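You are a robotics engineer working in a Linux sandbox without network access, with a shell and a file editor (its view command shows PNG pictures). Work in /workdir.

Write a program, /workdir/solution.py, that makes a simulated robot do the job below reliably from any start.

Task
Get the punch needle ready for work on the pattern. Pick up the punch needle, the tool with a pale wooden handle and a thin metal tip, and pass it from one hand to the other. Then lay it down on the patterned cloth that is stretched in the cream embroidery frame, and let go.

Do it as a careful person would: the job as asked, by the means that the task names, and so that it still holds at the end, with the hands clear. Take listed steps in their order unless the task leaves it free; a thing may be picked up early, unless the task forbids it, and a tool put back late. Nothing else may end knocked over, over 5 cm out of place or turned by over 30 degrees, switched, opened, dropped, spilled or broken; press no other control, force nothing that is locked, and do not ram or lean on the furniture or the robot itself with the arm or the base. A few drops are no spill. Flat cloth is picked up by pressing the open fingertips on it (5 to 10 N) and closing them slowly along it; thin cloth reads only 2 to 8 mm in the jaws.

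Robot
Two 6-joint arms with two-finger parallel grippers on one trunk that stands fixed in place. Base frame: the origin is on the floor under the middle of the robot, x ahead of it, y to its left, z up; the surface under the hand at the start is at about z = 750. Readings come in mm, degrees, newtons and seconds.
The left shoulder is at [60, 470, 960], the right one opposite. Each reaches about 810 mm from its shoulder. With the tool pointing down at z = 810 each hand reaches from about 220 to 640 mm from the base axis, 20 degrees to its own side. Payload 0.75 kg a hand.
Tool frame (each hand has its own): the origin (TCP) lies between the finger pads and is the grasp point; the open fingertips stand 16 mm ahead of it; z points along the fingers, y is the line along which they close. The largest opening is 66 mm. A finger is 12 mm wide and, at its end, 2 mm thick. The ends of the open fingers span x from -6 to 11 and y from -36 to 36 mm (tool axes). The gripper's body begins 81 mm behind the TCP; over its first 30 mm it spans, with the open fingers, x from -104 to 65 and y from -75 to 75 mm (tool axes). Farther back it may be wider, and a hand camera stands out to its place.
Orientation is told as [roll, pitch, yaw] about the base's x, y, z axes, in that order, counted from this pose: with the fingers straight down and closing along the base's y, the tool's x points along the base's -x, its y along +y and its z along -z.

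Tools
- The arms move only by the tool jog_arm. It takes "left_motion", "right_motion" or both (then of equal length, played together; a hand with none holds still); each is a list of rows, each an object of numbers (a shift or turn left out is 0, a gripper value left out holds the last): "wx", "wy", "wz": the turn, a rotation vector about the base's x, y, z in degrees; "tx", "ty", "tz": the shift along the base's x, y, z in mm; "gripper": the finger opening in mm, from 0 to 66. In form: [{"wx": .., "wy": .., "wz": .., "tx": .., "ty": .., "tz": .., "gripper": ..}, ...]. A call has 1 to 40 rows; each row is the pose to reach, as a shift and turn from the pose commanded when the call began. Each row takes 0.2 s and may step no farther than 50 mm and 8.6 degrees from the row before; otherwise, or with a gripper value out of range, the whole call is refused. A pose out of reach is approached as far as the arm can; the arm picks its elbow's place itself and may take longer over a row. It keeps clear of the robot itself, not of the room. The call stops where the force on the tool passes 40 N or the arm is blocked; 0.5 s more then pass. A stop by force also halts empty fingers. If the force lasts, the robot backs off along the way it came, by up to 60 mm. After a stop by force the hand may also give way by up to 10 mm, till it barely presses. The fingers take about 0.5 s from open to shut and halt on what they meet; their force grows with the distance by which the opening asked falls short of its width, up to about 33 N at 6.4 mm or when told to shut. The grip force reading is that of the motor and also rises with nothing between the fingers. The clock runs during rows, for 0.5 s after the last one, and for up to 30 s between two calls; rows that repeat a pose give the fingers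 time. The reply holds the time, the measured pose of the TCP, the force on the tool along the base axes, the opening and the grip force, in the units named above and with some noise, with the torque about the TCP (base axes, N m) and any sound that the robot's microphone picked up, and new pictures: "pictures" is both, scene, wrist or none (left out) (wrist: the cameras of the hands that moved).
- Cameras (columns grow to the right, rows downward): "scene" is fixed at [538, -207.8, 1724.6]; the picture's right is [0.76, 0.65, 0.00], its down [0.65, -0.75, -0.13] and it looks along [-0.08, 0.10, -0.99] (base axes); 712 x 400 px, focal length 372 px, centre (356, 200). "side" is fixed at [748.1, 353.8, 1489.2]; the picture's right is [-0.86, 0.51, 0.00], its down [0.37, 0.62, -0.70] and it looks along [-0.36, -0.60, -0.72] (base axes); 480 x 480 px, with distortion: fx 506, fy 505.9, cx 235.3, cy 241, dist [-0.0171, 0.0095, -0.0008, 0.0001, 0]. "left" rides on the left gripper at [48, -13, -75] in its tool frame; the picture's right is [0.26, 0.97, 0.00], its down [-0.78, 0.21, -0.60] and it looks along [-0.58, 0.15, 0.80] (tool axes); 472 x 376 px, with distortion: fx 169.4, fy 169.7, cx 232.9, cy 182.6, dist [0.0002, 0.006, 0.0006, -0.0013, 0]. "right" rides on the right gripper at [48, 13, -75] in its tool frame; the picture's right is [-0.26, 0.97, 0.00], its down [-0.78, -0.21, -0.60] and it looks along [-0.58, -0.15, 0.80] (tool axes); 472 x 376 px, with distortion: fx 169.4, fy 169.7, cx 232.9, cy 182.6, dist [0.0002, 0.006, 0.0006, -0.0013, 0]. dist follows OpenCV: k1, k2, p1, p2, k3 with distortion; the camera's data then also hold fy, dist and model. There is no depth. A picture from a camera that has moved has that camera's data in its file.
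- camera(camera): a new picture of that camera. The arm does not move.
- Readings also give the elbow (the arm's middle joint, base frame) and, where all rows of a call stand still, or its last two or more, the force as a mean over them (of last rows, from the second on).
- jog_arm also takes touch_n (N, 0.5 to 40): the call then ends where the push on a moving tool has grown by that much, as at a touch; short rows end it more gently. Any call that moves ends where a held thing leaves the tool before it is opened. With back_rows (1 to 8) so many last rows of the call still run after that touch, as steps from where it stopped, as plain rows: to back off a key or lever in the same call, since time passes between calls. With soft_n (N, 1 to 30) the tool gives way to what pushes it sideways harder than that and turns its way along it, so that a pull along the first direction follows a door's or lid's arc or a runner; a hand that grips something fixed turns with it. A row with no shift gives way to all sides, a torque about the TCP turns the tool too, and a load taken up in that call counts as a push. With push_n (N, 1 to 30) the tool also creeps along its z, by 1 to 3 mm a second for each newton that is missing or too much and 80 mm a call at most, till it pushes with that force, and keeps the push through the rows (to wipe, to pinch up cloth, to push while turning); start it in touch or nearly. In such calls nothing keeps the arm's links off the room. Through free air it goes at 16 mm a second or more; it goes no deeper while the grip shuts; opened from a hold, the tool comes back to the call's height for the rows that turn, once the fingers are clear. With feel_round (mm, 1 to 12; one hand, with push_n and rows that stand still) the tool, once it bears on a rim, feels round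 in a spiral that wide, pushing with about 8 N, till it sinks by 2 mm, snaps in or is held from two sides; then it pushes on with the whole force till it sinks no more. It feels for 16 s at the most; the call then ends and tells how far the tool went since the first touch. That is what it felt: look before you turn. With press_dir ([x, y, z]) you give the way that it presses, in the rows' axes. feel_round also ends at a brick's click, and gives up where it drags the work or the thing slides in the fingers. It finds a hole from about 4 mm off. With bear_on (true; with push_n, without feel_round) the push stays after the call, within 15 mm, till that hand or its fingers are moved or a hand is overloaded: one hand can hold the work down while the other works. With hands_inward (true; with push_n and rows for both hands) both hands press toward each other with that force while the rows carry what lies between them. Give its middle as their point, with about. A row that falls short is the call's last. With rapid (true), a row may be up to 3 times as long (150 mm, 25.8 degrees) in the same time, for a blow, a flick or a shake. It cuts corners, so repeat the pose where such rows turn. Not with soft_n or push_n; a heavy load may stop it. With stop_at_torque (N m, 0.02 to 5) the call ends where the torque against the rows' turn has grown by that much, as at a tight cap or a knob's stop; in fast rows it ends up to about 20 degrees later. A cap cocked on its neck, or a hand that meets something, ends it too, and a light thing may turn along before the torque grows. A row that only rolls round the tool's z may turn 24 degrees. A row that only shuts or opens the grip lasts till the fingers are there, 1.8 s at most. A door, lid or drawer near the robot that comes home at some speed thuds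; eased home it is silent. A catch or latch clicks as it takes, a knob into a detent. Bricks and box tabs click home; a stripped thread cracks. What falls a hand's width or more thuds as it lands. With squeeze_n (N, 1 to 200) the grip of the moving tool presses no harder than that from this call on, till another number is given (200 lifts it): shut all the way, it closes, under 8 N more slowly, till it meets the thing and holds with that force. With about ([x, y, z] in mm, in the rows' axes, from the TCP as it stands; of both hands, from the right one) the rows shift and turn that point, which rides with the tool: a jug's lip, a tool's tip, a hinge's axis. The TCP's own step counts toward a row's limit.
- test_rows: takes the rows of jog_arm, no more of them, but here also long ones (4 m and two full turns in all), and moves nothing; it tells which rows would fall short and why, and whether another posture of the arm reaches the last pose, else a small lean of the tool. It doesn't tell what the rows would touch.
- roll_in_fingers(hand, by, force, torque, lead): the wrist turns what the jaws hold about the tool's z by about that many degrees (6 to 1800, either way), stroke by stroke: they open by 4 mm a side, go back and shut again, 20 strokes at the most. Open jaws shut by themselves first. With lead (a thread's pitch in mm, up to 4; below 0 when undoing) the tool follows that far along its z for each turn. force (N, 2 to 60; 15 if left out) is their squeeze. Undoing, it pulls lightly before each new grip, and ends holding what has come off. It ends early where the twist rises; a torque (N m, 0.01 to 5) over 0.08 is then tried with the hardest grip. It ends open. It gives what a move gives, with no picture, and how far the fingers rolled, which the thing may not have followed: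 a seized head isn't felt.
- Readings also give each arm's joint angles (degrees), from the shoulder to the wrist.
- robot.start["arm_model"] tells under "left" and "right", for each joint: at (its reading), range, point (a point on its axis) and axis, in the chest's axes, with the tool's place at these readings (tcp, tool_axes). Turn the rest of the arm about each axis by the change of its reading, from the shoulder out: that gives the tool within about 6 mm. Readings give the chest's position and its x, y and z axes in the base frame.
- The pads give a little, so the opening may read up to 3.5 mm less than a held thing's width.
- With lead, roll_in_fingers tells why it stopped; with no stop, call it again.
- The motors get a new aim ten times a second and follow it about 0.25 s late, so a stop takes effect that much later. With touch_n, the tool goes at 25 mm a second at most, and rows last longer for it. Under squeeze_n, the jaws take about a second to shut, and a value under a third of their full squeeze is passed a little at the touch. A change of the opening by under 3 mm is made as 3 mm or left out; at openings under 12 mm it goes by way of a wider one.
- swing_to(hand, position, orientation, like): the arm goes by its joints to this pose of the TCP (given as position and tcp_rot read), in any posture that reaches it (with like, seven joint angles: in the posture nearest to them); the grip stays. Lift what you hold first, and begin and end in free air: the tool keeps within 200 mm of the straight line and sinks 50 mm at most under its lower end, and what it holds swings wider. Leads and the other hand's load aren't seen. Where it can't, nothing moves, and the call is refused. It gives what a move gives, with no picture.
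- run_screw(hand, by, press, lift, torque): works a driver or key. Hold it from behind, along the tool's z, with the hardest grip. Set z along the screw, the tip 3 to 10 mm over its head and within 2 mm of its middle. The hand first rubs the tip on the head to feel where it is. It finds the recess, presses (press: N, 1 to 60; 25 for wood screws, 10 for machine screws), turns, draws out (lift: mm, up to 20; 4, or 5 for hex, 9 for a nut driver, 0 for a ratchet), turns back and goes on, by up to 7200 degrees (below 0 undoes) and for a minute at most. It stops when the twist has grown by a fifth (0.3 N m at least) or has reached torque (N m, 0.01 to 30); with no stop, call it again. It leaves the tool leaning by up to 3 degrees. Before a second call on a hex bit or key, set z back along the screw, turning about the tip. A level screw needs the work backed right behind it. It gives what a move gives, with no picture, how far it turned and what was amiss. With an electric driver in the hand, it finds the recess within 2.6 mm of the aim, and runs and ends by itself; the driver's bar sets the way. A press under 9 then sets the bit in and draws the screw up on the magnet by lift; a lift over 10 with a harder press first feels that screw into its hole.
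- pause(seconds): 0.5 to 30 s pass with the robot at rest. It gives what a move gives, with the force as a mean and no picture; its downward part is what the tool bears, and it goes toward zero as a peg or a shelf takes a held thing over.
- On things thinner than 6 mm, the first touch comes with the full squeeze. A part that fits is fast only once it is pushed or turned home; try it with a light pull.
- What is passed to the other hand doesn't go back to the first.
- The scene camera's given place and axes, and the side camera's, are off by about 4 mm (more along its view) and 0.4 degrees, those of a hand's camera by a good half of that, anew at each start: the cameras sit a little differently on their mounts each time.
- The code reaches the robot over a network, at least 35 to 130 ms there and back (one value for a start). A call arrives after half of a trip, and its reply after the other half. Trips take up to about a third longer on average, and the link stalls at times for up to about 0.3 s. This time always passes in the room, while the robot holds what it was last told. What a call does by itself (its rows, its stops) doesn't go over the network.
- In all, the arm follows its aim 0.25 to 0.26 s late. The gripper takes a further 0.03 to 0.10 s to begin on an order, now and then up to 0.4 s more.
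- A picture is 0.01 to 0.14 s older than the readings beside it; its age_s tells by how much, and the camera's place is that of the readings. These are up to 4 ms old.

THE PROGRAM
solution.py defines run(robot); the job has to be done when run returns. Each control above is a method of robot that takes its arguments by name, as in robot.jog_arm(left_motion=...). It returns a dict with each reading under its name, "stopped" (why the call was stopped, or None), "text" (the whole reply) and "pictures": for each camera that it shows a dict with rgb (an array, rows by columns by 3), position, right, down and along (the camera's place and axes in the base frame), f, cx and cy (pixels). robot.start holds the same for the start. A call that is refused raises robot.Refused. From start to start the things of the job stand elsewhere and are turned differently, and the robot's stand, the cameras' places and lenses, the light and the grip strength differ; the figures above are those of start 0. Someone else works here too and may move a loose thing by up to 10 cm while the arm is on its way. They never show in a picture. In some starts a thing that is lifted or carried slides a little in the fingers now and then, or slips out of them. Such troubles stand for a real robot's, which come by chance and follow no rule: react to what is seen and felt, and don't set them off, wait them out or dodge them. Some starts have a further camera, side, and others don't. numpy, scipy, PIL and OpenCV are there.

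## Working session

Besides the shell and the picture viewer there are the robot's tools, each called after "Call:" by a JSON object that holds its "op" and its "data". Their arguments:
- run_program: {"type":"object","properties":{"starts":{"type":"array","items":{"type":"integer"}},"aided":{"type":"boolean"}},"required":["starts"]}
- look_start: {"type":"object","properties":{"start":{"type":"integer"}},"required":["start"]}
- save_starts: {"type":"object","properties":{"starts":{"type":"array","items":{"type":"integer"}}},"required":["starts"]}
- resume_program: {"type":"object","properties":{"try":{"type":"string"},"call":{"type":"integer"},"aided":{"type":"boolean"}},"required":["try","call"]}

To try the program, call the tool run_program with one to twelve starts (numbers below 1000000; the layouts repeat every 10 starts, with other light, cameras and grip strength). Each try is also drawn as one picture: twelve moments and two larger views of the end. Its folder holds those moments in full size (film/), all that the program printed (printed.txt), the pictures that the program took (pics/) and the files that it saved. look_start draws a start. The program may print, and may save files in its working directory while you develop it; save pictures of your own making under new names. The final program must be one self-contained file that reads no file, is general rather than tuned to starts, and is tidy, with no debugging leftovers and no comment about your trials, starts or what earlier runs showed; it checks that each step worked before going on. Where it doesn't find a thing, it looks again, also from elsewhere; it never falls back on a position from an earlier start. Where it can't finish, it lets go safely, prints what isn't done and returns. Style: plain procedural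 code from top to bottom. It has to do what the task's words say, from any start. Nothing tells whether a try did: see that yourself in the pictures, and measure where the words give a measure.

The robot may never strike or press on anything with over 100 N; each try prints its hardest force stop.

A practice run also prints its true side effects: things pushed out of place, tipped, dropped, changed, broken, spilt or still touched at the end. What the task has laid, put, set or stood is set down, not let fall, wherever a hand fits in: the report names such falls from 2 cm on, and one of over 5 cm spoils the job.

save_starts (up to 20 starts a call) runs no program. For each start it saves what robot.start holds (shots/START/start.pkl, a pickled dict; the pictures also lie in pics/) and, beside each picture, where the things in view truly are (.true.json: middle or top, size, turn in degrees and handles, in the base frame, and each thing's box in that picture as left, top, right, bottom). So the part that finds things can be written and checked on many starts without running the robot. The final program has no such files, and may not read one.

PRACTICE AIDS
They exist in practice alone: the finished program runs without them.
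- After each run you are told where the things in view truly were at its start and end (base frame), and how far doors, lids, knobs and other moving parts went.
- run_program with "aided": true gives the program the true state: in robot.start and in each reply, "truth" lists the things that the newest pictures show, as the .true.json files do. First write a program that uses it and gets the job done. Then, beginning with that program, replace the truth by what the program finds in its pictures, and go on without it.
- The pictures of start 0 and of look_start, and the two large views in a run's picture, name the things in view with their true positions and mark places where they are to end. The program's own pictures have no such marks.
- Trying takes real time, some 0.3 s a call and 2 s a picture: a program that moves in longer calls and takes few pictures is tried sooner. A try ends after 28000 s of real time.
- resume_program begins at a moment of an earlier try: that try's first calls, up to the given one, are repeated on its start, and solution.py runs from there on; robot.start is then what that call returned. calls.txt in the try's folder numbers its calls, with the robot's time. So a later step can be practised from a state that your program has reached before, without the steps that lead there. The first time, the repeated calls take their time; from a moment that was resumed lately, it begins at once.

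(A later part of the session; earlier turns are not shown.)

View /tmp/m0.png

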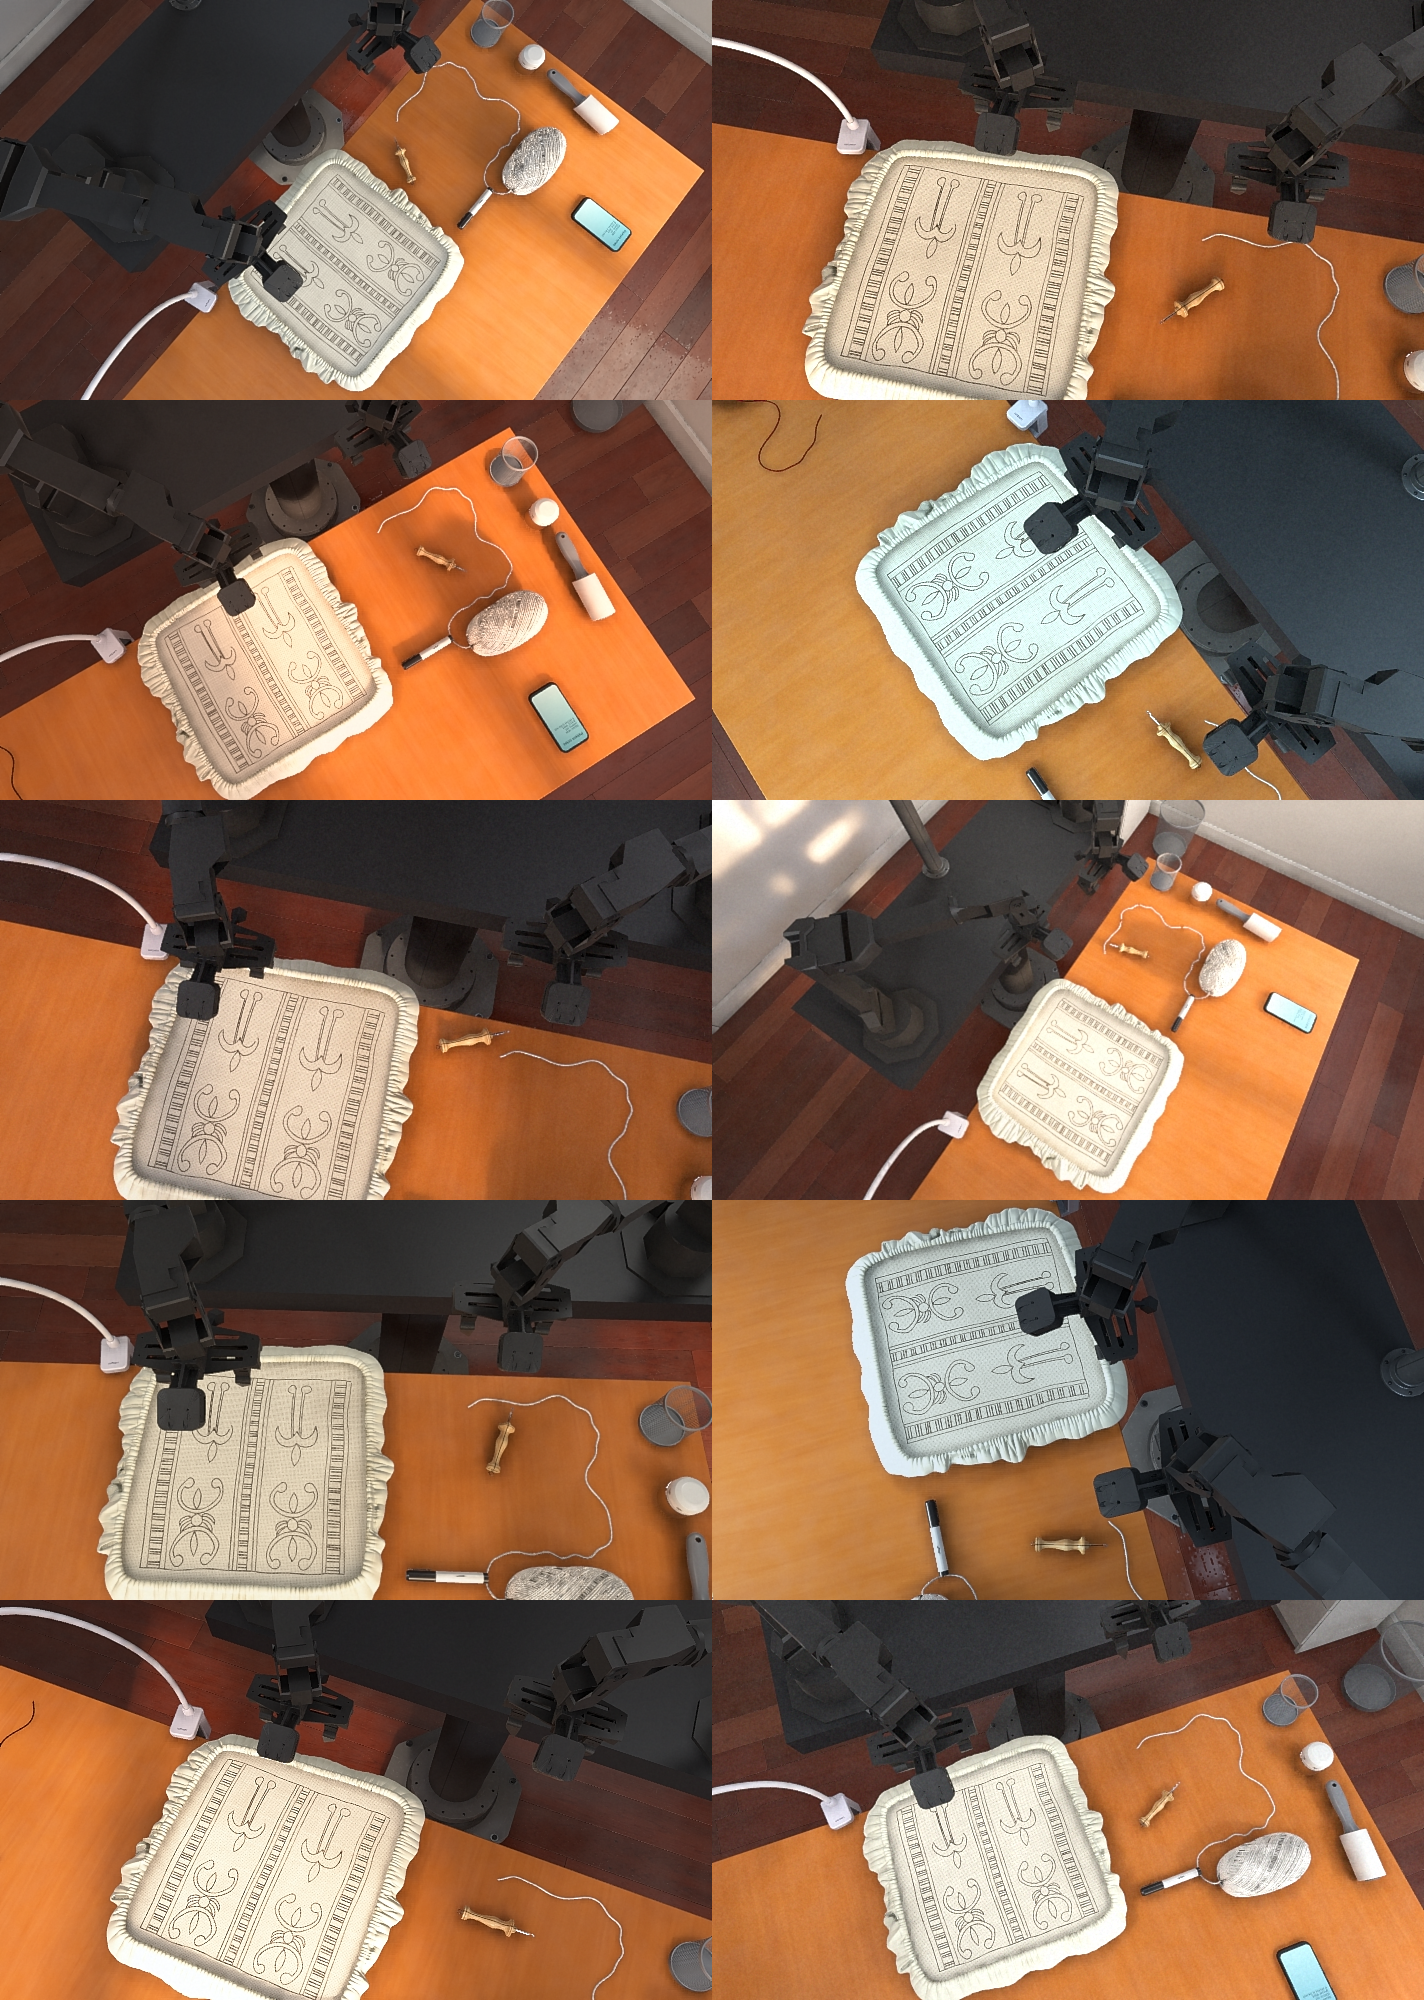

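View /tmp/m1.png

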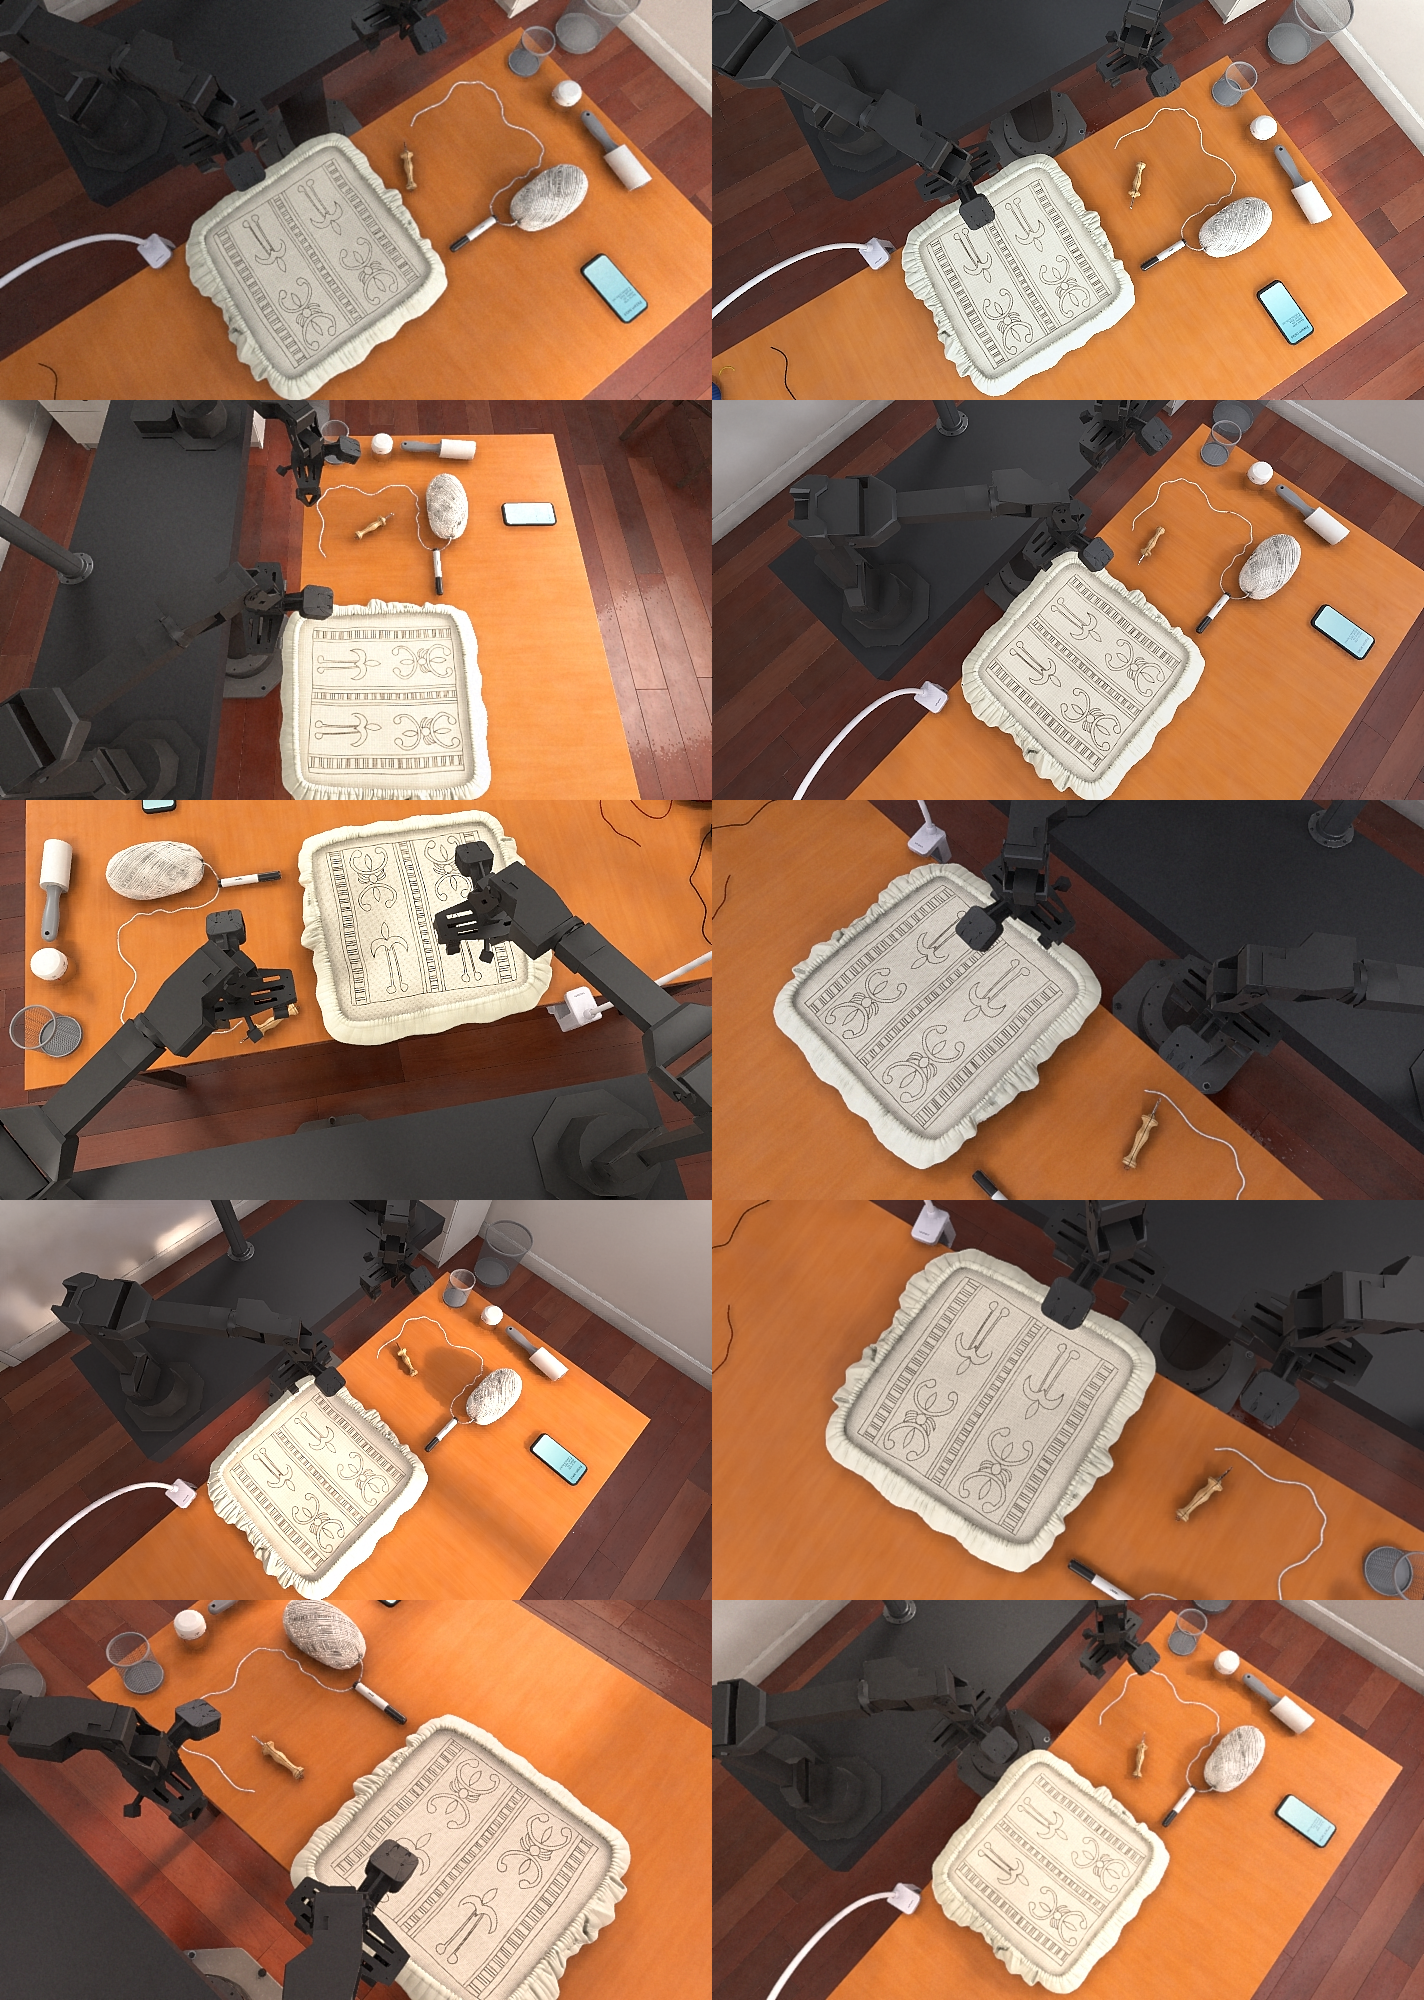

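```bash
mkdir -p /workdir/dev; cd /workdir; cat > dev/common.py <<'EOF'
import pickle,json,numpy as np,cv2,glob,os
def load(i):
    s=pickle.load(open(f'/workdir/shots/{i}/start.pkl','rb'))
    T={}
    for f in glob.glob(f'/workdir/shots/{i}/pics/*.true.json'):
        for t in json.load(open(f))['things']: T[t['name']]=t
    return s,T
def project(p,P):
    d=np.asarray(P,float)-np.asarray(p['position'])
    z=d@np.asarray(p['along']); x=d@np.asarray(p['right'])/z; y=d@np.asarray(p['down'])/z
    if p.get('dist') is not None:
        k1,k2,p1,p2,k3=p['dist'][:5]; r=x*x+y*y; g=1+k1*r+k2*r*r+k3*r**3
        x,y=x*g+2*p1*x*y+p2*(r+2*x*x), y*g+p1*(r+2*y*y)+2*p2*x*y
    return np.stack([p['cx']+p['f']*x,p['cy']+p.get('fy',p['f'])*y],-1)
def warp(p,P):
    uv=project(p,P).astype(np.float32)
    return cv2.remap(p['rgb'],uv[...,0]-0.5,uv[...,1]-0.5,cv2.INTER_CUBIC)
EOF
cat > dev/zoom.py <<'EOF'
from common import *
ims=[]
for i in range(20):
    s,T=load(i); n=T['punch needle']; c=np.array(n['centre']); a=np.radians(n['yaw']); u=np.array([np.cos(a),np.sin(a),0])
    for cam in ['scene','side']:
        p=s['pictures'][cam]
        if cam=='side': print(i,p['position'],p['f'],p['rgb'].shape,p.get('model'),p.get('dist'), [ (s['pictures'][h]['f'],s['pictures'][h]['rgb'].shape,s['pictures'][h].get('model')) for h in ['left','right']])
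        v=np.cross(p['position']-c,u); v/=np.linalg.norm(v)
        S,W=np.meshgrid(np.arange(-87,87,0.5),np.arange(30,-30,-0.5))
        ims.append(warp(p,c+S[...,None]*u+W[...,None]*v)[:,:,::-1])
cv2.imwrite('/tmp/z.png',np.vstack([np.hstack(ims[4*j:4*j+4]) for j in range(10)]))
EOF
cd dev; python3 zoom.py
```

```text
0 [ 748.1  353.8 1489.2] 506.0 (480, 480, 3) radial [-0.0171  0.0095 -0.0008  0.0001  0.    ] [(169.4, (376, 472, 3), 'radial'), (169.4, (376, 472, 3), 'radial')]
1 [ 248.2  640.3 1729.2] 635.9 (480, 480, 3) radial [-0.0171  0.0095 -0.0008  0.0001  0.    ] [(169.4, (376, 472, 3), 'radial'), (169.4, (376, 472, 3), 'radial')]
2 [ 387.4 -838.9 1386.7] 562.3 (480, 480, 3) radial [-0.0171  0.0095 -0.0008  0.0001  0.    ] [(169.4, (376, 472, 3), 'radial'), (169.4, (376, 472, 3), 'radial')]
3 [ 924.9  350.3 1415. ] 429.3 (480, 480, 3) radial [-0.0171  0.0095 -0.0008  0.0001  0.    ] [(169.4, (376, 472, 3), 'radial'), (169.4, (376, 472, 3), 'radial')]
4 [1004.2 -581.4 1367.2] 494.4 (480, 480, 3) radial [-0.0171  0.0095 -0.0008  0.0001  0.    ] [(169.4, (376, 472, 3), 'radial'), (169.4, (376, 472, 3), 'radial')]
5 [ 883.3  435.  1894.6] 592.0 (480, 480, 3) radial [-0.0171  0.0095 -0.0008  0.0001  0.    ] [(169.4, (376, 472, 3), 'radial'), (169.4, (376, 472, 3), 'radial')]
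6 [ 931.2  759.  1537.2] 615.7 (480, 480, 3) radial [-0.0171  0.0095 -0.0008  0.0001  0.    ] [(169.4, (376, 472, 3), 'radial'), (169.4, (376, 472, 3), 'radial')]
7 [ 991.7 -506.  1409.4] 488.0 (480, 480, 3) radial [-0.0171  0.0095 -0.0008  0.0001  0.    ] [(169.4, (376, 472, 3), 'radial'), (169.4, (376, 472, 3), 'radial')]
8 [ 855.5  545.5 1364.1] 470.1 (480, 480, 3) radial [-0.0171  0.0095 -0.0008  0.0001  0.    ] [(169.4, (376, 472, 3), 'radial'), (169.4, (376, 472, 3), 'radial')]
9 [1353.2 -285.  1714.4] 635.9 (480, 480, 3) radial [-0.0171  0.0095 -0.0008  0.0001  0.    ] [(169.4, (376, 472, 3), 'radial'), (169.4, (376, 472, 3), 'radial')]
10 [1150.7    8.2 1329.3] 491.4 (480, 480, 3) radial [-0.0171  0.0095 -0.0008  0.0001  0.    ] [(169.4, (376, 472, 3), 'radial'), (169.4, (376, 472, 3), 'radial')]
11 [ 396.3  695.8 1702. ] 635.9 (480, 480, 3) radial [-0.0171  0.0095 -0.0008  0.0001  0.    ] [(169.4, (376, 472, 3), 'radial'), (169.4, (376, 472, 3), 'radial')]
12 [-572.4 -935.9 1806.9] 635.9 (480, 480, 3) radial [-0.0171  0.0095 -0.0008  0.0001  0.    ] [(169.4, (376, 472, 3), 'radial'), (169.4, (376, 472, 3), 'radial')]
13 [1162.6 -124.9 1325.6] 496.5 (480, 480, 3) radial [-0.0171  0.0095 -0.0008  0.0001  0.    ] [(169.4, (376, 472, 3), 'radial'), (169.4, (376, 472, 3), 'radial')]
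14 [1016.4 -564.8 1367.5] 495.1 (480, 480, 3) radial [-0.0171  0.0095 -0.0008  0.0001  0.    ] [(169.4, (376, 472, 3), 'radial'), (169.4, (376, 472, 3), 'radial')]
15 [ 771.1 -599.  1590.4] 412.0 (480, 480, 3) radial [-0.0171  0.0095 -0.0008  0.0001  0.    ] [(169.4, (376, 472, 3), 'radial'), (169.4, (376, 472, 3), 'radial')]
16 [1071.1  152.3 1398.3] 455.3 (480, 480, 3) radial [-0.0171  0.0095 -0.0008  0.0001  0.    ] [(169.4, (376, 472, 3), 'radial'), (169.4, (376, 472, 3), 'radial')]
17 [ 926.9  554.5 1764.8] 617.3 (480, 480, 3) radial [-0.0171  0.0095 -0.0008  0.0001  0.    ] [(169.4, (376, 472, 3), 'radial'), (169.4, (376, 472, 3), 'radial')]
18 [ 819.7  562.4 1364.3] 563.9 (480, 480, 3) radial [-0.0171  0.0095 -0.0008  0.0001  0.    ] [(169.4, (376, 472, 3), 'radial'), (169.4, (376, 472, 3), 'radial')]
19 [ 916.7  436.1 1372. ] 509.3 (480, 480, 3) radial [-0.0171  0.0095 -0.0008  0.0001  0.    ] [(169.4, (376, 472, 3), 'radial'), (169.4, (376, 472, 3), 'radial')]
```

View /tmp/z.png

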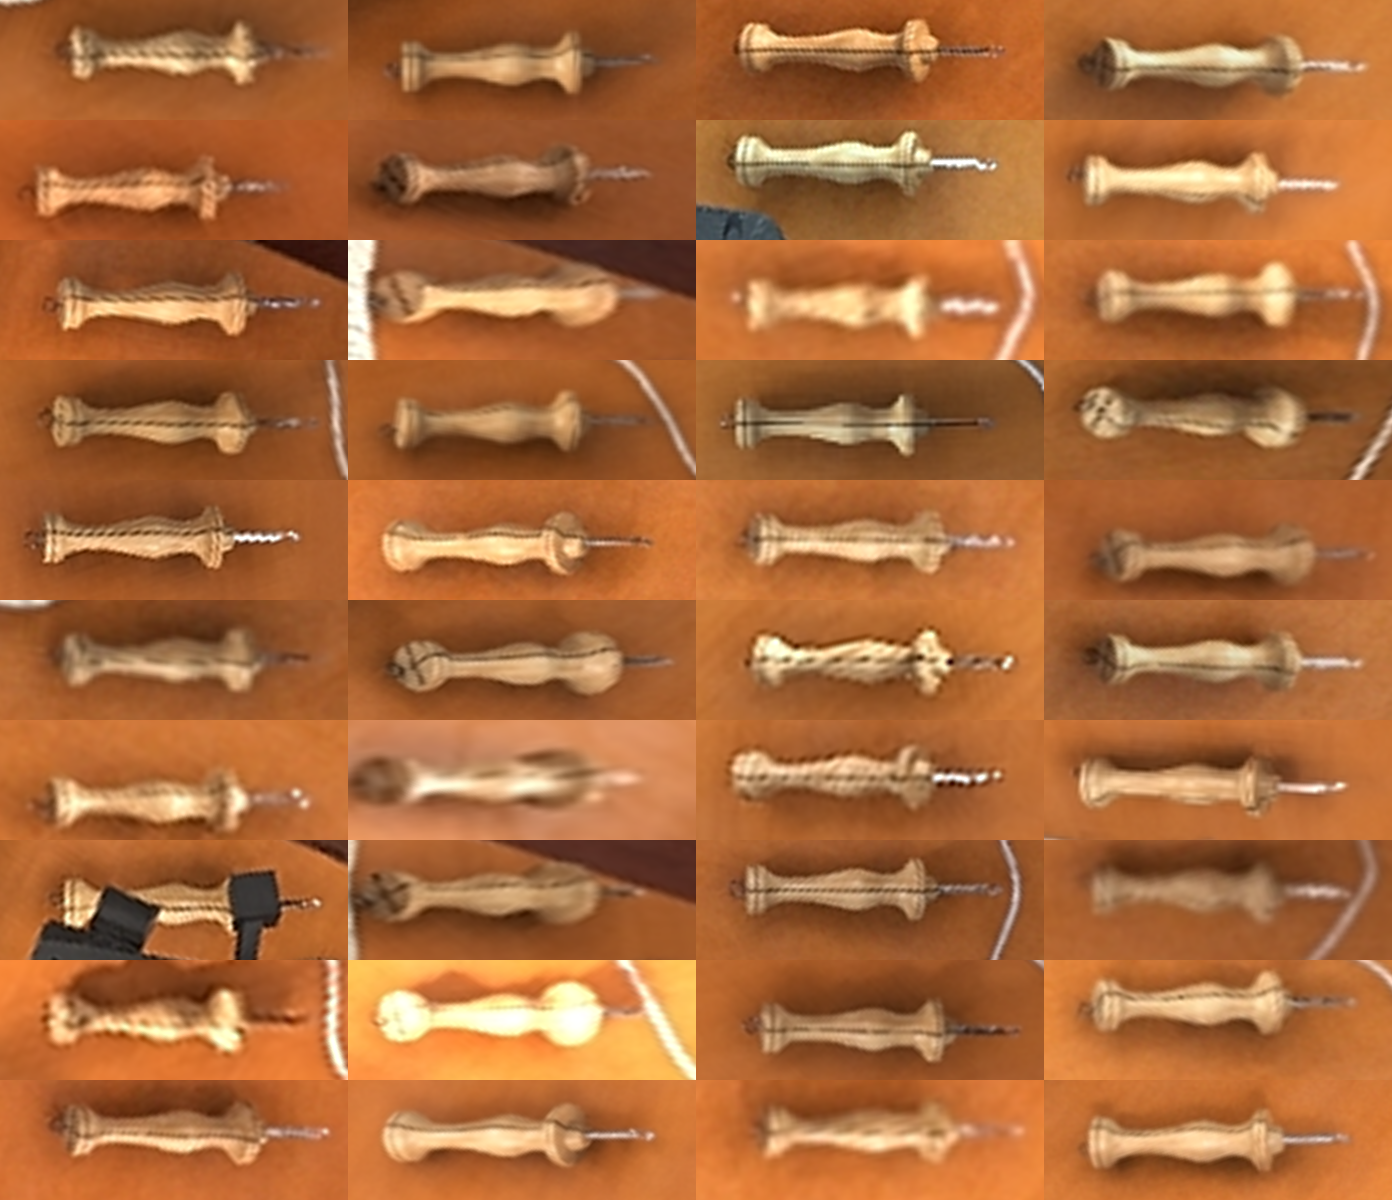

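```bash
cd /workdir; cat > dev/recorder.py <<'EOF'


# ---- development recorder ----
import pickle as _pickle
_run = run
class _Rec:
    def __init__(s, r):
        s._r = r; s.start = r.start; s.Refused = r.Refused; s.log = [('start', {}, r.start)]
    def __getattr__(s, n):
        f = getattr(s._r, n)
        def g(**k):
            o = f(**k); s.log.append((n, k, o)); return o
        return g
def run(robot):
    r = _Rec(robot)
    try:
        _run(r)
    finally:
        _pickle.dump(r.log, open('log.pkl', 'wb'))
EOF
cat > dev/exp1.py <<'EOF'
import numpy as np
from scipy.spatial.transform import Rotation as Rot
np.set_printoptions(precision=1, suppress=True)
DOWN = np.diag([-1.0, 1.0, -1.0])
def unit(v): return np.asarray(v,float)/np.linalg.norm(v)
def pose(r, h):
    return np.array(r[h+'_position'],float), Rot.from_euler('xyz', r[h+'_tcp_rot'], degrees=True).as_matrix() @ DOWN
def frame(x, z):
    z=unit(z); y=unit(np.cross(z,x)); return np.stack([np.cross(y,z),y,z],1)
S={}
def show(tag):
    r=S['r']
    print(tag, 't',r['time'], 'stopped',r['stopped'])
    for h in ('left','right'):
        print('    ',h, r[h+'_position'], r[h+'_tcp_rot'], 'F',r[h+'_force'], 'w',r[h+'_gripper_width'], r[h+'_grasp_force'], r[h+'_joint angles'])
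    for t in r.get('truth') or []:
        if t['name']=='punch needle': print('     needle',t)
def move(robot, tag, goals, grip={}, step=35, **k):
    n=2; D={}
    for h,(p,R) in goals.items():
        p0,R0=pose(S['r'],h); D[h]=(p-p0, Rot.from_matrix(R@R0.T).as_rotvec(degrees=True))
        n=max(n,int(np.ceil(1.5*max(np.linalg.norm(D[h][0])/step,np.linalg.norm(D[h][1])/8))))
    a={}
    for h,(d,w) in D.items():
        rows=[]
        for t in np.arange(1,n+1)/n:
            t=t*t*(3-2*t)
            row=dict(zip(('tx','ty','tz','wx','wy','wz'),map(float,np.r_[d,w]*t)))
            if h in grip: row['gripper']=grip[h]
            rows.append(row)
        a[h+'_motion']=rows+rows[-1:]
    S['r']=robot.jog_arm(**a,**k); show(tag)
    for h,(p,R) in goals.items():
        p0,R0=pose(S['r'],h); print('     err',h,p0-p,Rot.from_matrix(R0@R.T).as_rotvec(degrees=True))
def jaws(robot,h,w,**k):
    S['r']=robot.jog_arm(**{h+'_motion':[{'gripper':w}]*3},**k); show('jaws %s %s'%(h,w))
def run(robot):
    S['r']=robot.start
    tr=robot.start['truth']; print(tr)
    T={t['name']:t for t in tr}
    n=T['punch needle']; c=np.array(n['centre']); a=np.radians(n['yaw']); u=np.array([np.cos(a),np.sin(a),0])
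    sg=1 if u@[0.8,-0.6,0]>0 else -1
    s1,s2=(0,-36) if sg>0 else (-36,0)
    g=c+s1*u
    out=unit((g-[60,470,0])*[1,1,0]); z=unit(out*0.35+[0,0,-1])
    y=unit(np.cross(z,-sg*u)); R=np.stack([np.cross(y,z),y,z],1)
    move(robot,'above',{'left':(g-100*z,R)},pictures='both')
    print(S['r']['text'])
    move(robot,'near',{'left':(g-45*z,R)},pictures='wrist')
    move(robot,'near2',{'left':(g-45*z,R)},pictures='wrist')
    move(robot,'down',{'left':(g-5*z,R)},step=15,pictures='wrist')
    move(robot,'touch',{'left':(g+[0,0,-15],R)},step=5,touch_n=5,pictures='wrist')
    print(S['r']['text'])
    S['r']=robot.jog_arm(left_motion=[{'tz':3}]*2); show('up3')
    jaws(robot,'left',0,pictures='both')
    p,Rg=pose(S['r'],'left'); ul=Rg.T@(sg*u)
    move(robot,'lift',{'left':(g+[0,0,80],R)},pictures='both')
    H=np.array([500,30,860.]); th=np.radians(60)
    ex=np.array([1.,0,0])
    RL=frame(-ex,[0,-np.sin(th),-np.cos(th)])@frame(-ul,np.cross(-ul,[0,1,0])).T
    RR=frame(-ex,[0,np.sin(th),-np.cos(th)])
    G=H-36*ex
    move(robot,'meet',{'left':(H,RL),'right':(G-100*RR[:,2],RR)},pictures='both')
    move(robot,'meet2',{'left':(H,RL),'right':(G-50*RR[:,2],RR)},pictures='both')
    move(robot,'meet3',{'right':(G-25*RR[:,2],RR)},step=15,pictures='wrist')
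    move(robot,'meet4',{'right':(G,RR)},step=15,pictures='both')
    jaws(robot,'right',0,pictures='both')
    jaws(robot,'left',66,pictures='both')
    move(robot,'away',{'left':(H-100*RL[:,2],RL)},pictures='both')
    C=np.array(T['stretched cloth']['top'])
    move(robot,'over',{'right':(C+[0,0,60],DOWN)},pictures='both')
    move(robot,'low',{'right':(C+[0,0,30],DOWN)},pictures='wrist')
    move(robot,'set',{'right':(C+[0,0,0],DOWN)},step=5,touch_n=4,pictures='wrist')
    print(S['r']['text'])
    jaws(robot,'right',45,pictures='wrist')
    move(robot,'up',{'right':(C+[0,0,120],DOWN)},pictures='both')
    robot.pause(seconds=3)
    print(robot.camera(camera='scene')['text'])
EOF
cat dev/exp1.py dev/recorder.py > solution.py
```

```text
(no output)
```

Call:
{"op": "run_program", "data": {"starts": [2], "aided": true}}

```text
start 2: the program ran to its end; ended at 39 s after 22 calls; force stops 0; side effects: none; picture: runs/002_start2/film.png
truly, at the start (base frame, mm): punch needle middle [552.0, 162.0, 764.0], turned 34.0 degrees; stretched cloth top [553.0, -314.0, 810.0], turned -90.0 degrees; embroidery frame middle [555.0, -320.0, 787.0], turned -90.0 degrees; white yarn middle [556.0, 213.0, 753.0]; pen pot middle [440.0, 425.0, 799.0], turned -90.0 degrees
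truly, at the end (base frame, mm): punch needle middle [598.0, -311.0, 824.0], turned 1.0 degrees; stretched cloth top [553.0, -314.0, 810.0], turned -90.0 degrees; embroidery frame middle [555.0, -320.0, 787.0], turned -90.0 degrees; white yarn middle [556.0, 213.0, 753.0]; marker pen middle [720.0, 19.0, 759.0], turned -90.0 degrees; yarn skein middle [755.0, 205.0, 798.0], turned -90.0 degrees; pen pot middle [440.0, 425.0, 799.0], turned -90.0 degrees; dial middle [580.0, 425.0, 798.0], turned to 0.0 degrees (shut 0.0, open 355.0); kitchen timer middle [580.0, 425.0, 767.0], turned -70.0 degrees; lint roller middle [750.0, 425.0, 776.0], turned -6.0 degrees
truly, parts that move: dial turns from 0 (shut) to 355 (open) degrees: 0 at the start, 0 to 0 on the way, 0 at the end
right [ 3.3  0.2 12.8] [ 0.5 -1.4  0. ]
set t 32.2 stopped stopped in row 4 (right hand): the force on the tool changed by as much as was asked; the commanded pose now lies on the row's line, as far along as the tool got
     left [484.3, 115.8, 892.1] [-59.2, -2.0, 6.2] F [0.6, 0.7, 1.8] w 66.0 0.1 [24.6, 31.9, 0.0, 97.1, 81.3, 47.5, -28.9]
     right [555.8, -314.5, 853.7] [0.3, -1.0, -0.1] F [-16.1, -5.2, -0.5] w 19.6 31.0 [17.4, 38.8, 0.0, 71.4, 0.0, 68.8, 17.4]
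     needle {'name': 'punch needle', 'centre': [601.0, -309.0, 856.0], 'size': [139.0, 30.0, 30.0], 'yaw': 2.0, 'tilt': 103, 'foot_top_z': [833.0, 879.0]}
     err right [ 2.8 -0.5 43.7] [ 0.3 -1.  -0.1]
time: 32.2
left_position: [484.3, 115.8, 892.1]
left_tcp_rot: [-59.2, -2.0, 6.2]
left_force: [0.6, 0.7, 1.8]
left_ft_torque: [0.08, 0.0, -0.05]
left_gripper_width: 66.0
left_grasp_force: 0.1
left_joint angles: [24.6, 31.9, 0.0, 97.1, 81.3, 47.5, -28.9]
left_elbow: [250.1, 383.1, 1183.0]
right_position: [555.8, -314.5, 853.7]
right_tcp_rot: [0.3, -1.0, -0.1]
right_force: [-16.1, -5.2, -0.5]
right_ft_torque: [0.18, -0.31, -0.01]
right_gripper_width: 19.6
right_grasp_force: 31.0
right_joint angles: [17.4, 38.8, 0.0, 71.4, 0.0, 68.8, 17.4]
right_elbow: [284.0, -399.9, 1157.0]
right joints allow a turn about the tool's z of: [150.0, -190.0]
chest position: [-0.1, 0.1, 960.0]
chest axes: [[1.0, 0.0, 0.0], [0.0, 1.0, 0.0], [0.0, 0.0, 1.0]]
stopped in row 4 (right hand): the force on the tool changed by as much as was asked; the commanded pose now lies on the row's line, as far along as the tool got
jaws right 45 t 33.6 stopped None
     left [484.3, 115.8, 892.0] [-59.2, -2.0, 6.2] F [0.5, -0.2, 0.8] w 66.0 0.1 [24.6, 31.9, 0.0, 97.1, 81.3, 47.5, -28.9]
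     right [555.5, -315.5, 854.5] [0.0, -0.9, 0.0] F [-15.1, -4.4, -1.3] w 44.5 0.0 [17.4, 38.8, 0.0, 71.2, -0.3, 69.3, 17.4]
     needle {'name': 'punch needle', 'centre': [598.0, -311.0, 824.0], 'size': [139.0, 30.0, 30.0], 'yaw': 1.0, 'tilt': 80, 'foot_top_z': [805.0, 843.0]}
up t 35.2 stopped None
     left [484.3, 115.8, 892.0] [-59.2, -2.0, 6.2] F [0.9, -0.3, 1.1] w 66.0 0.2 [24.6, 31.9, 0.0, 97.1, 81.3, 47.5, -28.9]
     right [553.9, -315.1, 911.0] [-0.6, 2.0, -0.2] F [0.4, 0.7, -9.1] w 44.5 0.1 [17.4, 37.4, 0.0, 62.5, 0.0, 82.3, 17.5]
     needle {'name': 'punch needle', 'centre': [598.0, -311.0, 824.0], 'size': [139.0, 30.0, 30.0], 'yaw': 1.0, 'tilt': 80, 'foot_top_z': [805.0, 843.0]}
     err right [  0.9  -1.1 -19. ] [-0.6  2.  -0.2]
taken
```

```bash
cd /workdir; ls runs/* runs/002_start2/*/ | head -70 | tr '\n' ' '; grep -v "^left_\|^right_\|^chest" runs/002_start2/printed.txt | sed "s/'name': 'punch needle', //; s/'size': .139.0, 30.0, 30.0., //" | cut -c1-200 | sed -n 2,95p
```

```text
runs/002_start2: calls.txt film film.png log.pkl pics printed.txt solution.py  runs/002_start2/film/: 00_0s.png 01_3s.png 02_11s.png 03_13s.png 04_16s.png 05_18s.png 06_22s.png 07_24s.png 08_26s.png 09_30s.png 10_39s.png 11_39s.png  runs/002_start2/pics/: 000_left.json 000_left.png 000_right.json 000_right.png 000_scene.json 000_scene.png 000_side.json 000_side.png 001_left.json 001_left.png 001_scene.json 001_scene.png 002_left.json 002_left.png 003_left.json 003_left.png 004_left.json 004_left.png 005_left.json 005_left.png 008_left.json 008_left.png 008_scene.json 008_scene.png 009_left.json 009_left.png 009_scene.json 009_scene.png 010_left.json 010_left.png 010_right.json 010_right.png 010_scene.json 010_scene.png 011_left.json 011_left.png 011_right.json 011_right.png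 011_scene.json 011_scene.png 012_right.json 012_right.png 013_right.json 013_right.png 013_scene.json 013_scene.png above t 3.3 stopped None
     left [523.1, 178.4, 866.4] [-18.4, -7.9, 36.4] F [0.9, -0.9, 5.5] w 66.0 0.1 [32.3, 31.7, 0.0, 83.9, -0.5, 44.4, 67.7]
     right [391.5, -243.4, 987.5] [-0.3, 0.4, 0.1] F [0.2, 0.5, 0.5] w 66.0 0.1 [34.4, 9.7, 0.0, 91.5, 0.0, 79.4, 34.3]
     needle {'centre': [552.0, 162.0, 764.0], 'yaw': 34.0, 'tilt': 2, 'foot_top_z': [747.0, 781.0]}
     err left [-0.9 -1.1  8. ] [-0.1 -0.8 -0. ]
time: 3.3
left joints allow a turn about the tool's z of: [240.0, -100.0]
near t 4.7 stopped None
     left [533.5, 174.6, 802.8] [-17.3, -7.0, 36.3] F [-13.5, 8.6, 4.8] w 66.0 0.0 [31.9, 40.3, 0.0, 81.5, 0.3, 39.6, 66.9]
     right [391.5, -243.4, 987.5] [-0.3, 0.4, 0.1] F [-0.9, 1.0, 0.1] w 66.0 0.0 [34.4, 9.7, 0.0, 91.5, 0.0, 79.4, 34.3]
     needle {'centre': [552.0, 162.0, 764.0], 'yaw': 34.0, 'tilt': 2, 'foot_top_z': [747.0, 781.0]}
     err left [-5.9  4.7 -3.7] [0.3 0.6 0. ]
near2 t 5.9 stopped None
     left [540.8, 170.1, 806.3] [-18.2, -7.3, 36.4] F [-15.9, 9.9, 3.5] w 66.0 0.2 [31.9, 40.9, 0.0, 79.7, 0.4, 39.8, 66.9]
     right [391.5, -243.4, 987.5] [-0.3, 0.4, 0.1] F [-0.4, 0.4, 0.1] w 66.0 0.0 [34.4, 9.7, 0.0, 91.5, 0.0, 79.4, 34.3]
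     needle {'centre': [552.0, 162.0, 764.0], 'yaw': 34.0, 'tilt': 2, 'foot_top_z': [747.0, 781.0]}
     err left [ 1.4  0.2 -0.2] [-0.3 -0.2 -0. ]
down t 7.5 stopped None
     left [550.8, 163.9, 774.9] [-18.1, -7.7, 36.7] F [-21.9, 13.9, 13.9] w 66.0 0.1 [32.1, 46.4, 0.0, 76.1, -0.5, 37.9, 67.9]
     right [391.5, -243.5, 987.5] [-0.3, 0.4, 0.1] F [0.6, 0.4, 0.0] w 66.0 0.0 [34.4, 9.7, 0.0, 91.5, 0.0, 79.4, 34.3]
     needle {'centre': [552.0, 162.0, 764.0], 'yaw': 34.0, 'tilt': 2, 'foot_top_z': [747.0, 781.0]}
     err left [0.2 1.  6.2] [ 0.  -0.4  0.3]
touch t 8.7 stopped stopped in row 3 (left hand): the force on the tool changed by as much as was asked; the commanded pose now lies on the row's line, as far along as the tool got
     left [551.4, 163.1, 774.8] [-18.0, -7.7, 36.7] F [1.1, -0.4, -1.2] w 65.5 0.0 [32.1, 46.6, 0.0, 75.6, -0.6, 38.2, 67.9]
     right [391.6, -243.5, 987.5] [-0.4, 0.4, 0.1] F [0.4, 0.5, 0.4] w 66.0 0.1 [34.4, 9.7, 0.0, 91.5, 0.0, 79.4, 34.3]
     needle {'centre': [552.0, 162.0, 764.0], 'yaw': 34.0, 'tilt': 2, 'foot_top_z': [747.0, 781.0]}
     err left [-0.6  1.1 25.8] [ 0.1 -0.4  0.3]
time: 8.7
left joints allow a turn about the tool's z of: [240.0, -100.0]
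stopped in row 3 (left hand): the force on the tool changed by as much as was asked; the commanded pose now lies on the row's line, as far along as the tool got
up3 t 9.8 stopped None
     left [549.7, 163.9, 774.2] [-17.4, -7.4, 36.2] F [-2.9, 1.9, -2.6] w 65.6 0.0 [32.1, 46.6, 0.0, 75.5, -0.3, 39.0, 67.2]
     right [391.6, -243.5, 987.5] [-0.4, 0.4, 0.1] F [-0.2, -0.5, 1.1] w 66.0 0.0 [34.4, 9.7, 0.0, 91.5, 0.0, 79.4, 34.3]
     needle {'centre': [552.0, 162.0, 764.0], 'yaw': 34.0, 'tilt': 2, 'foot_top_z': [747.0, 781.0]}
jaws left 0 t 11.4 stopped None
     left [548.7, 164.5, 774.1] [-17.1, -7.2, 36.3] F [3.3, 0.1, -0.5] w 18.2 30.6 [32.1, 46.6, 0.0, 75.5, -0.2, 39.4, 67.4]
     right [391.6, -243.5, 987.5] [-0.4, 0.4, 0.1] F [-0.5, 0.1, 0.6] w 66.0 0.1 [34.4, 9.7, 0.0, 91.5, 0.0, 79.4, 34.3]
     needle {'centre': [553.0, 162.0, 765.0], 'yaw': 34.0, 'tilt': 2, 'foot_top_z': [747.0, 782.0]}
lift t 13.0 stopped None
     left [548.5, 163.0, 827.0] [-16.2, -6.5, 36.2] F [-1.1, 0.6, -9.6] w 18.2 30.9 [32.1, 42.0, 0.0, 72.8, 0.2, 47.9, 67.2]
     right [391.6, -243.5, 987.5] [-0.4, 0.4, 0.1] F [-0.4, 0.5, 0.7] w 66.0 0.1 [34.4, 9.7, 0.0, 91.5, 0.0, 79.4, 34.3]
     needle {'centre': [551.0, 159.0, 818.0], 'yaw': 34.0, 'tilt': 1, 'foot_top_z': [801.0, 834.0]}
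     err left [ -3.5   1.  -17. ] [0.9 1.7 0. ]
meet t 16.2 stopped None
     left [508.2, 28.1, 885.0] [-62.5, -4.0, 8.2] F [-11.7, 7.8, 4.6] w 18.2 30.9 [32.7, 42.0, 0.0, 81.6, 85.6, 40.7, -25.1]
     right [463.4, -59.0, 908.8] [59.5, 0.2, -1.0] F [-13.5, -8.4, 3.4] w 66.0 0.1 [30.8, 33.8, 0.0, 89.7, 76.8, 48.9, -19.5]
     needle {'centre': [521.0, 25.0, 887.0], 'yaw': 7.0, 'tilt': 44, 'foot_top_z': [861.0, 914.0]}
     err left [ 8.2 -1.9 25. ] [-2.2 -0.6  1.4]
     err right [-0.6 -2.4 -1.2] [-0.5  0.2 -1. ]
meet2 t 17.8 stopped None
     left [502.4, 28.0, 864.0] [-60.9, -3.7, 6.8] F [-3.6, 2.6, 4.3] w 18.2 31.4 [33.0, 43.9, 0.0, 81.5, 84.9, 40.9, -26.1]
     right [462.2, -12.4, 884.5] [60.6, 0.2, 0.2] F [-12.7, -11.7, 3.5] w 66.0 0.1 [35.1, 41.1, 0.0, 82.1, 79.1, 46.8, -19.3]
     needle {'centre': [515.0, 25.0, 865.0], 'yaw': 5.0, 'tilt': 43, 'foot_top_z': [839.0, 892.0]}
     err left [ 2.4 -2.   4. ] [-0.7 -0.1  0.2]
     err right [-1.8  0.9 -0.5] [0.6 0.2 0.2]
meet3 t 19.2 stopped None
     left [502.2, 27.9, 863.5] [-60.9, -3.7, 6.7] F [-4.1, 2.3, 4.1] w 18.2 30.7 [33.0, 44.0, 0.0, 81.6, 84.9, 41.0, -26.1]
     right [464.6, 8.8, 872.8] [60.0, 0.0, 0.1] F [-13.7, -12.1, 5.2] w 66.0 0.0 [37.0, 44.6, 0.0, 77.4, 77.9, 45.1, -16.8]
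     needle {'centre': [515.0, 25.0, 865.0], 'yaw': 5.0, 'tilt': 43, 'foot_top_z': [839.0, 891.0]}
     err right [0.6 0.5 0.3] [-0.  -0.   0.1]
meet4 t 20.6 stopped None
     left [501.8, 27.9, 862.8] [-60.8, -3.6, 6.7] F [-4.0, 3.0, 5.0] w 18.2 30.5 [33.0, 44.0, 0.0, 81.6, 84.9, 41.0, -26.1]
     right [465.0, 27.7, 860.5] [59.9, -0.2, 0.2] F [-15.5, -13.6, 4.5] w 66.0 0.1 [38.7, 48.1, 0.0, 73.2, 77.6, 43.9, -15.5]
     needle {'centre': [514.0, 24.0, 865.0], 'yaw': 5.0, 'tilt': 43, 'foot_top_z': [838.0, 891.0]}
     err right [ 1.  -2.3  0.5] [-0.1 -0.2  0.2]
jaws right 0 t 22.2 stopped None
     left [501.9, 28.3, 862.4] [-60.8, -3.6, 6.7] F [-3.0, 2.5, 4.0] w 18.2 31.1 [32.9, 44.0, 0.0, 81.6, 84.9, 41.0, -26.2]
     right [465.7, 28.6, 859.8] [59.9, 0.0, 0.0] F [-10.6, -8.6, 4.0] w 20.2 31.2 [38.8, 48.3, 0.0, 72.9, 77.6, 43.7, -15.1]
     needle {'centre': [514.0, 25.0, 864.0], 'yaw': 3.0, 'tilt': 42, 'foot_top_z': [840.0, 888.0]}
jaws left 66 t 23.8 stopped None
     left [501.1, 28.0, 862.5] [-60.9, -3.8, 6.3] F [-2.5, 0.3, 4.7] w 66.0 0.0 [32.9, 44.1, 0.0, 81.6, 84.9, 41.2, -26.6]
     right [465.7, 28.8, 859.7] [59.9, 0.0, 0.0] F [-9.4, -9.0, 4.6] w 20.2 31.0 [38.8, 48.3, 0.0, 72.9, 77.6, 43.7, -15.1]
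     needle {'centre': [514.0, 25.0, 864.0], 'yaw': 3.0, 'tilt': 42, 'foot_top_z': [839.0, 888.0]}
away t 25.6 stopped None
     left [484.4, 115.0, 891.0] [-59.2, -1.9, 6.3] F [14.3, -7.6, -8.4] w 66.0 0.1 [24.7, 32.2, 0.0, 96.9, 81.3, 47.4, -28.9]
     right [465.8, 29.0, 859.6] [59.9, 0.0, 0.0] F [-8.0, -6.9, 4.2] w 20.2 31.2 [38.8, 48.3, 0.0, 72.8, 77.6, 43.7, -15.1]
     needle {'centre': [515.0, 25.0, 864.0], 'yaw': 3.0, 'tilt': 42, 'foot_top_z': [839.0, 888.0]}
     err left [ -2.5  -0.8 -18.6] [ 0.8  1.9 -0.2]
over t 29.6 stopped None
     left [483.9, 115.4, 891.5] [-59.2, -1.9, 6.3] F [11.0, -6.9, -7.9] w 66.0 0.0 [24.7, 32.0, 0.0, 97.0, 81.3, 47.4, -28.8]
     right [546.6, -310.1, 859.3] [0.2, 1.8, 1.0] F [-8.3, -2.3, -0.8] w 19.6 31.9 [17.9, 38.8, 0.0, 70.2, 0.8, 72.8, 16.7]
     needle {'centre': [592.0, -304.0, 859.0], 'yaw': 3.0, 'tilt': 103, 'foot_top_z': [833.0, 885.0]}
     err right [ -6.4   3.9 -10.7] [0.2 1.8 1. ]
low t 30.8 stopped None
     left [484.3, 115.6, 891.7] [-59.2, -1.9, 6.3] F [11.3, -6.2, -8.2] w 66.0 0.0 [24.6, 32.0, 0.0, 97.1, 81.3, 47.5, -28.8]
     right [556.3, -313.8, 852.8] [0.5, -1.4, 0.0] F [4.4, 0.7, 3.9] w 19.6 31.0 [17.5, 38.7, 0.0, 71.6, 0.0, 68.3, 17.4]
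     needle {'centre': [602.0, -309.0, 855.0], 'yaw': 2.0, 'tilt': 103, 'foot_top_z': [833.0, 878.0]}
     err right [ 3.3  0.2 12.8] [ 0.5 -1.4  0. ]
set t 32.2 stopped stopped in row 4 (right hand): the force on the tool changed by as much as was asked; the commanded pose now lies on the row's line, as far along as the tool got
     left [484.3, 115.8, 892.1] [-59.2, -2.0, 6.2] F [0.6, 0.7, 1.8] w 66.0 0.1 [24.6, 31.9, 0.0, 97.1, 81.3, 47.5, -28.9]
     right [555.8, -314.5, 853.7] [0.3, -1.0, -0.1] F [-16.1, -5.2, -0.5] w 19.6 31.0 [17.4, 38.8, 0.0, 71.4, 0.0, 68.8, 17.4]
     needle {'centre': [601.0, -309.0, 856.0], 'yaw': 2.0, 'tilt': 103, 'foot_top_z': [833.0, 879.0]}
     err right [ 2.8 -0.5 43.7] [ 0.3 -1.  -0.1]
time: 32.2
```

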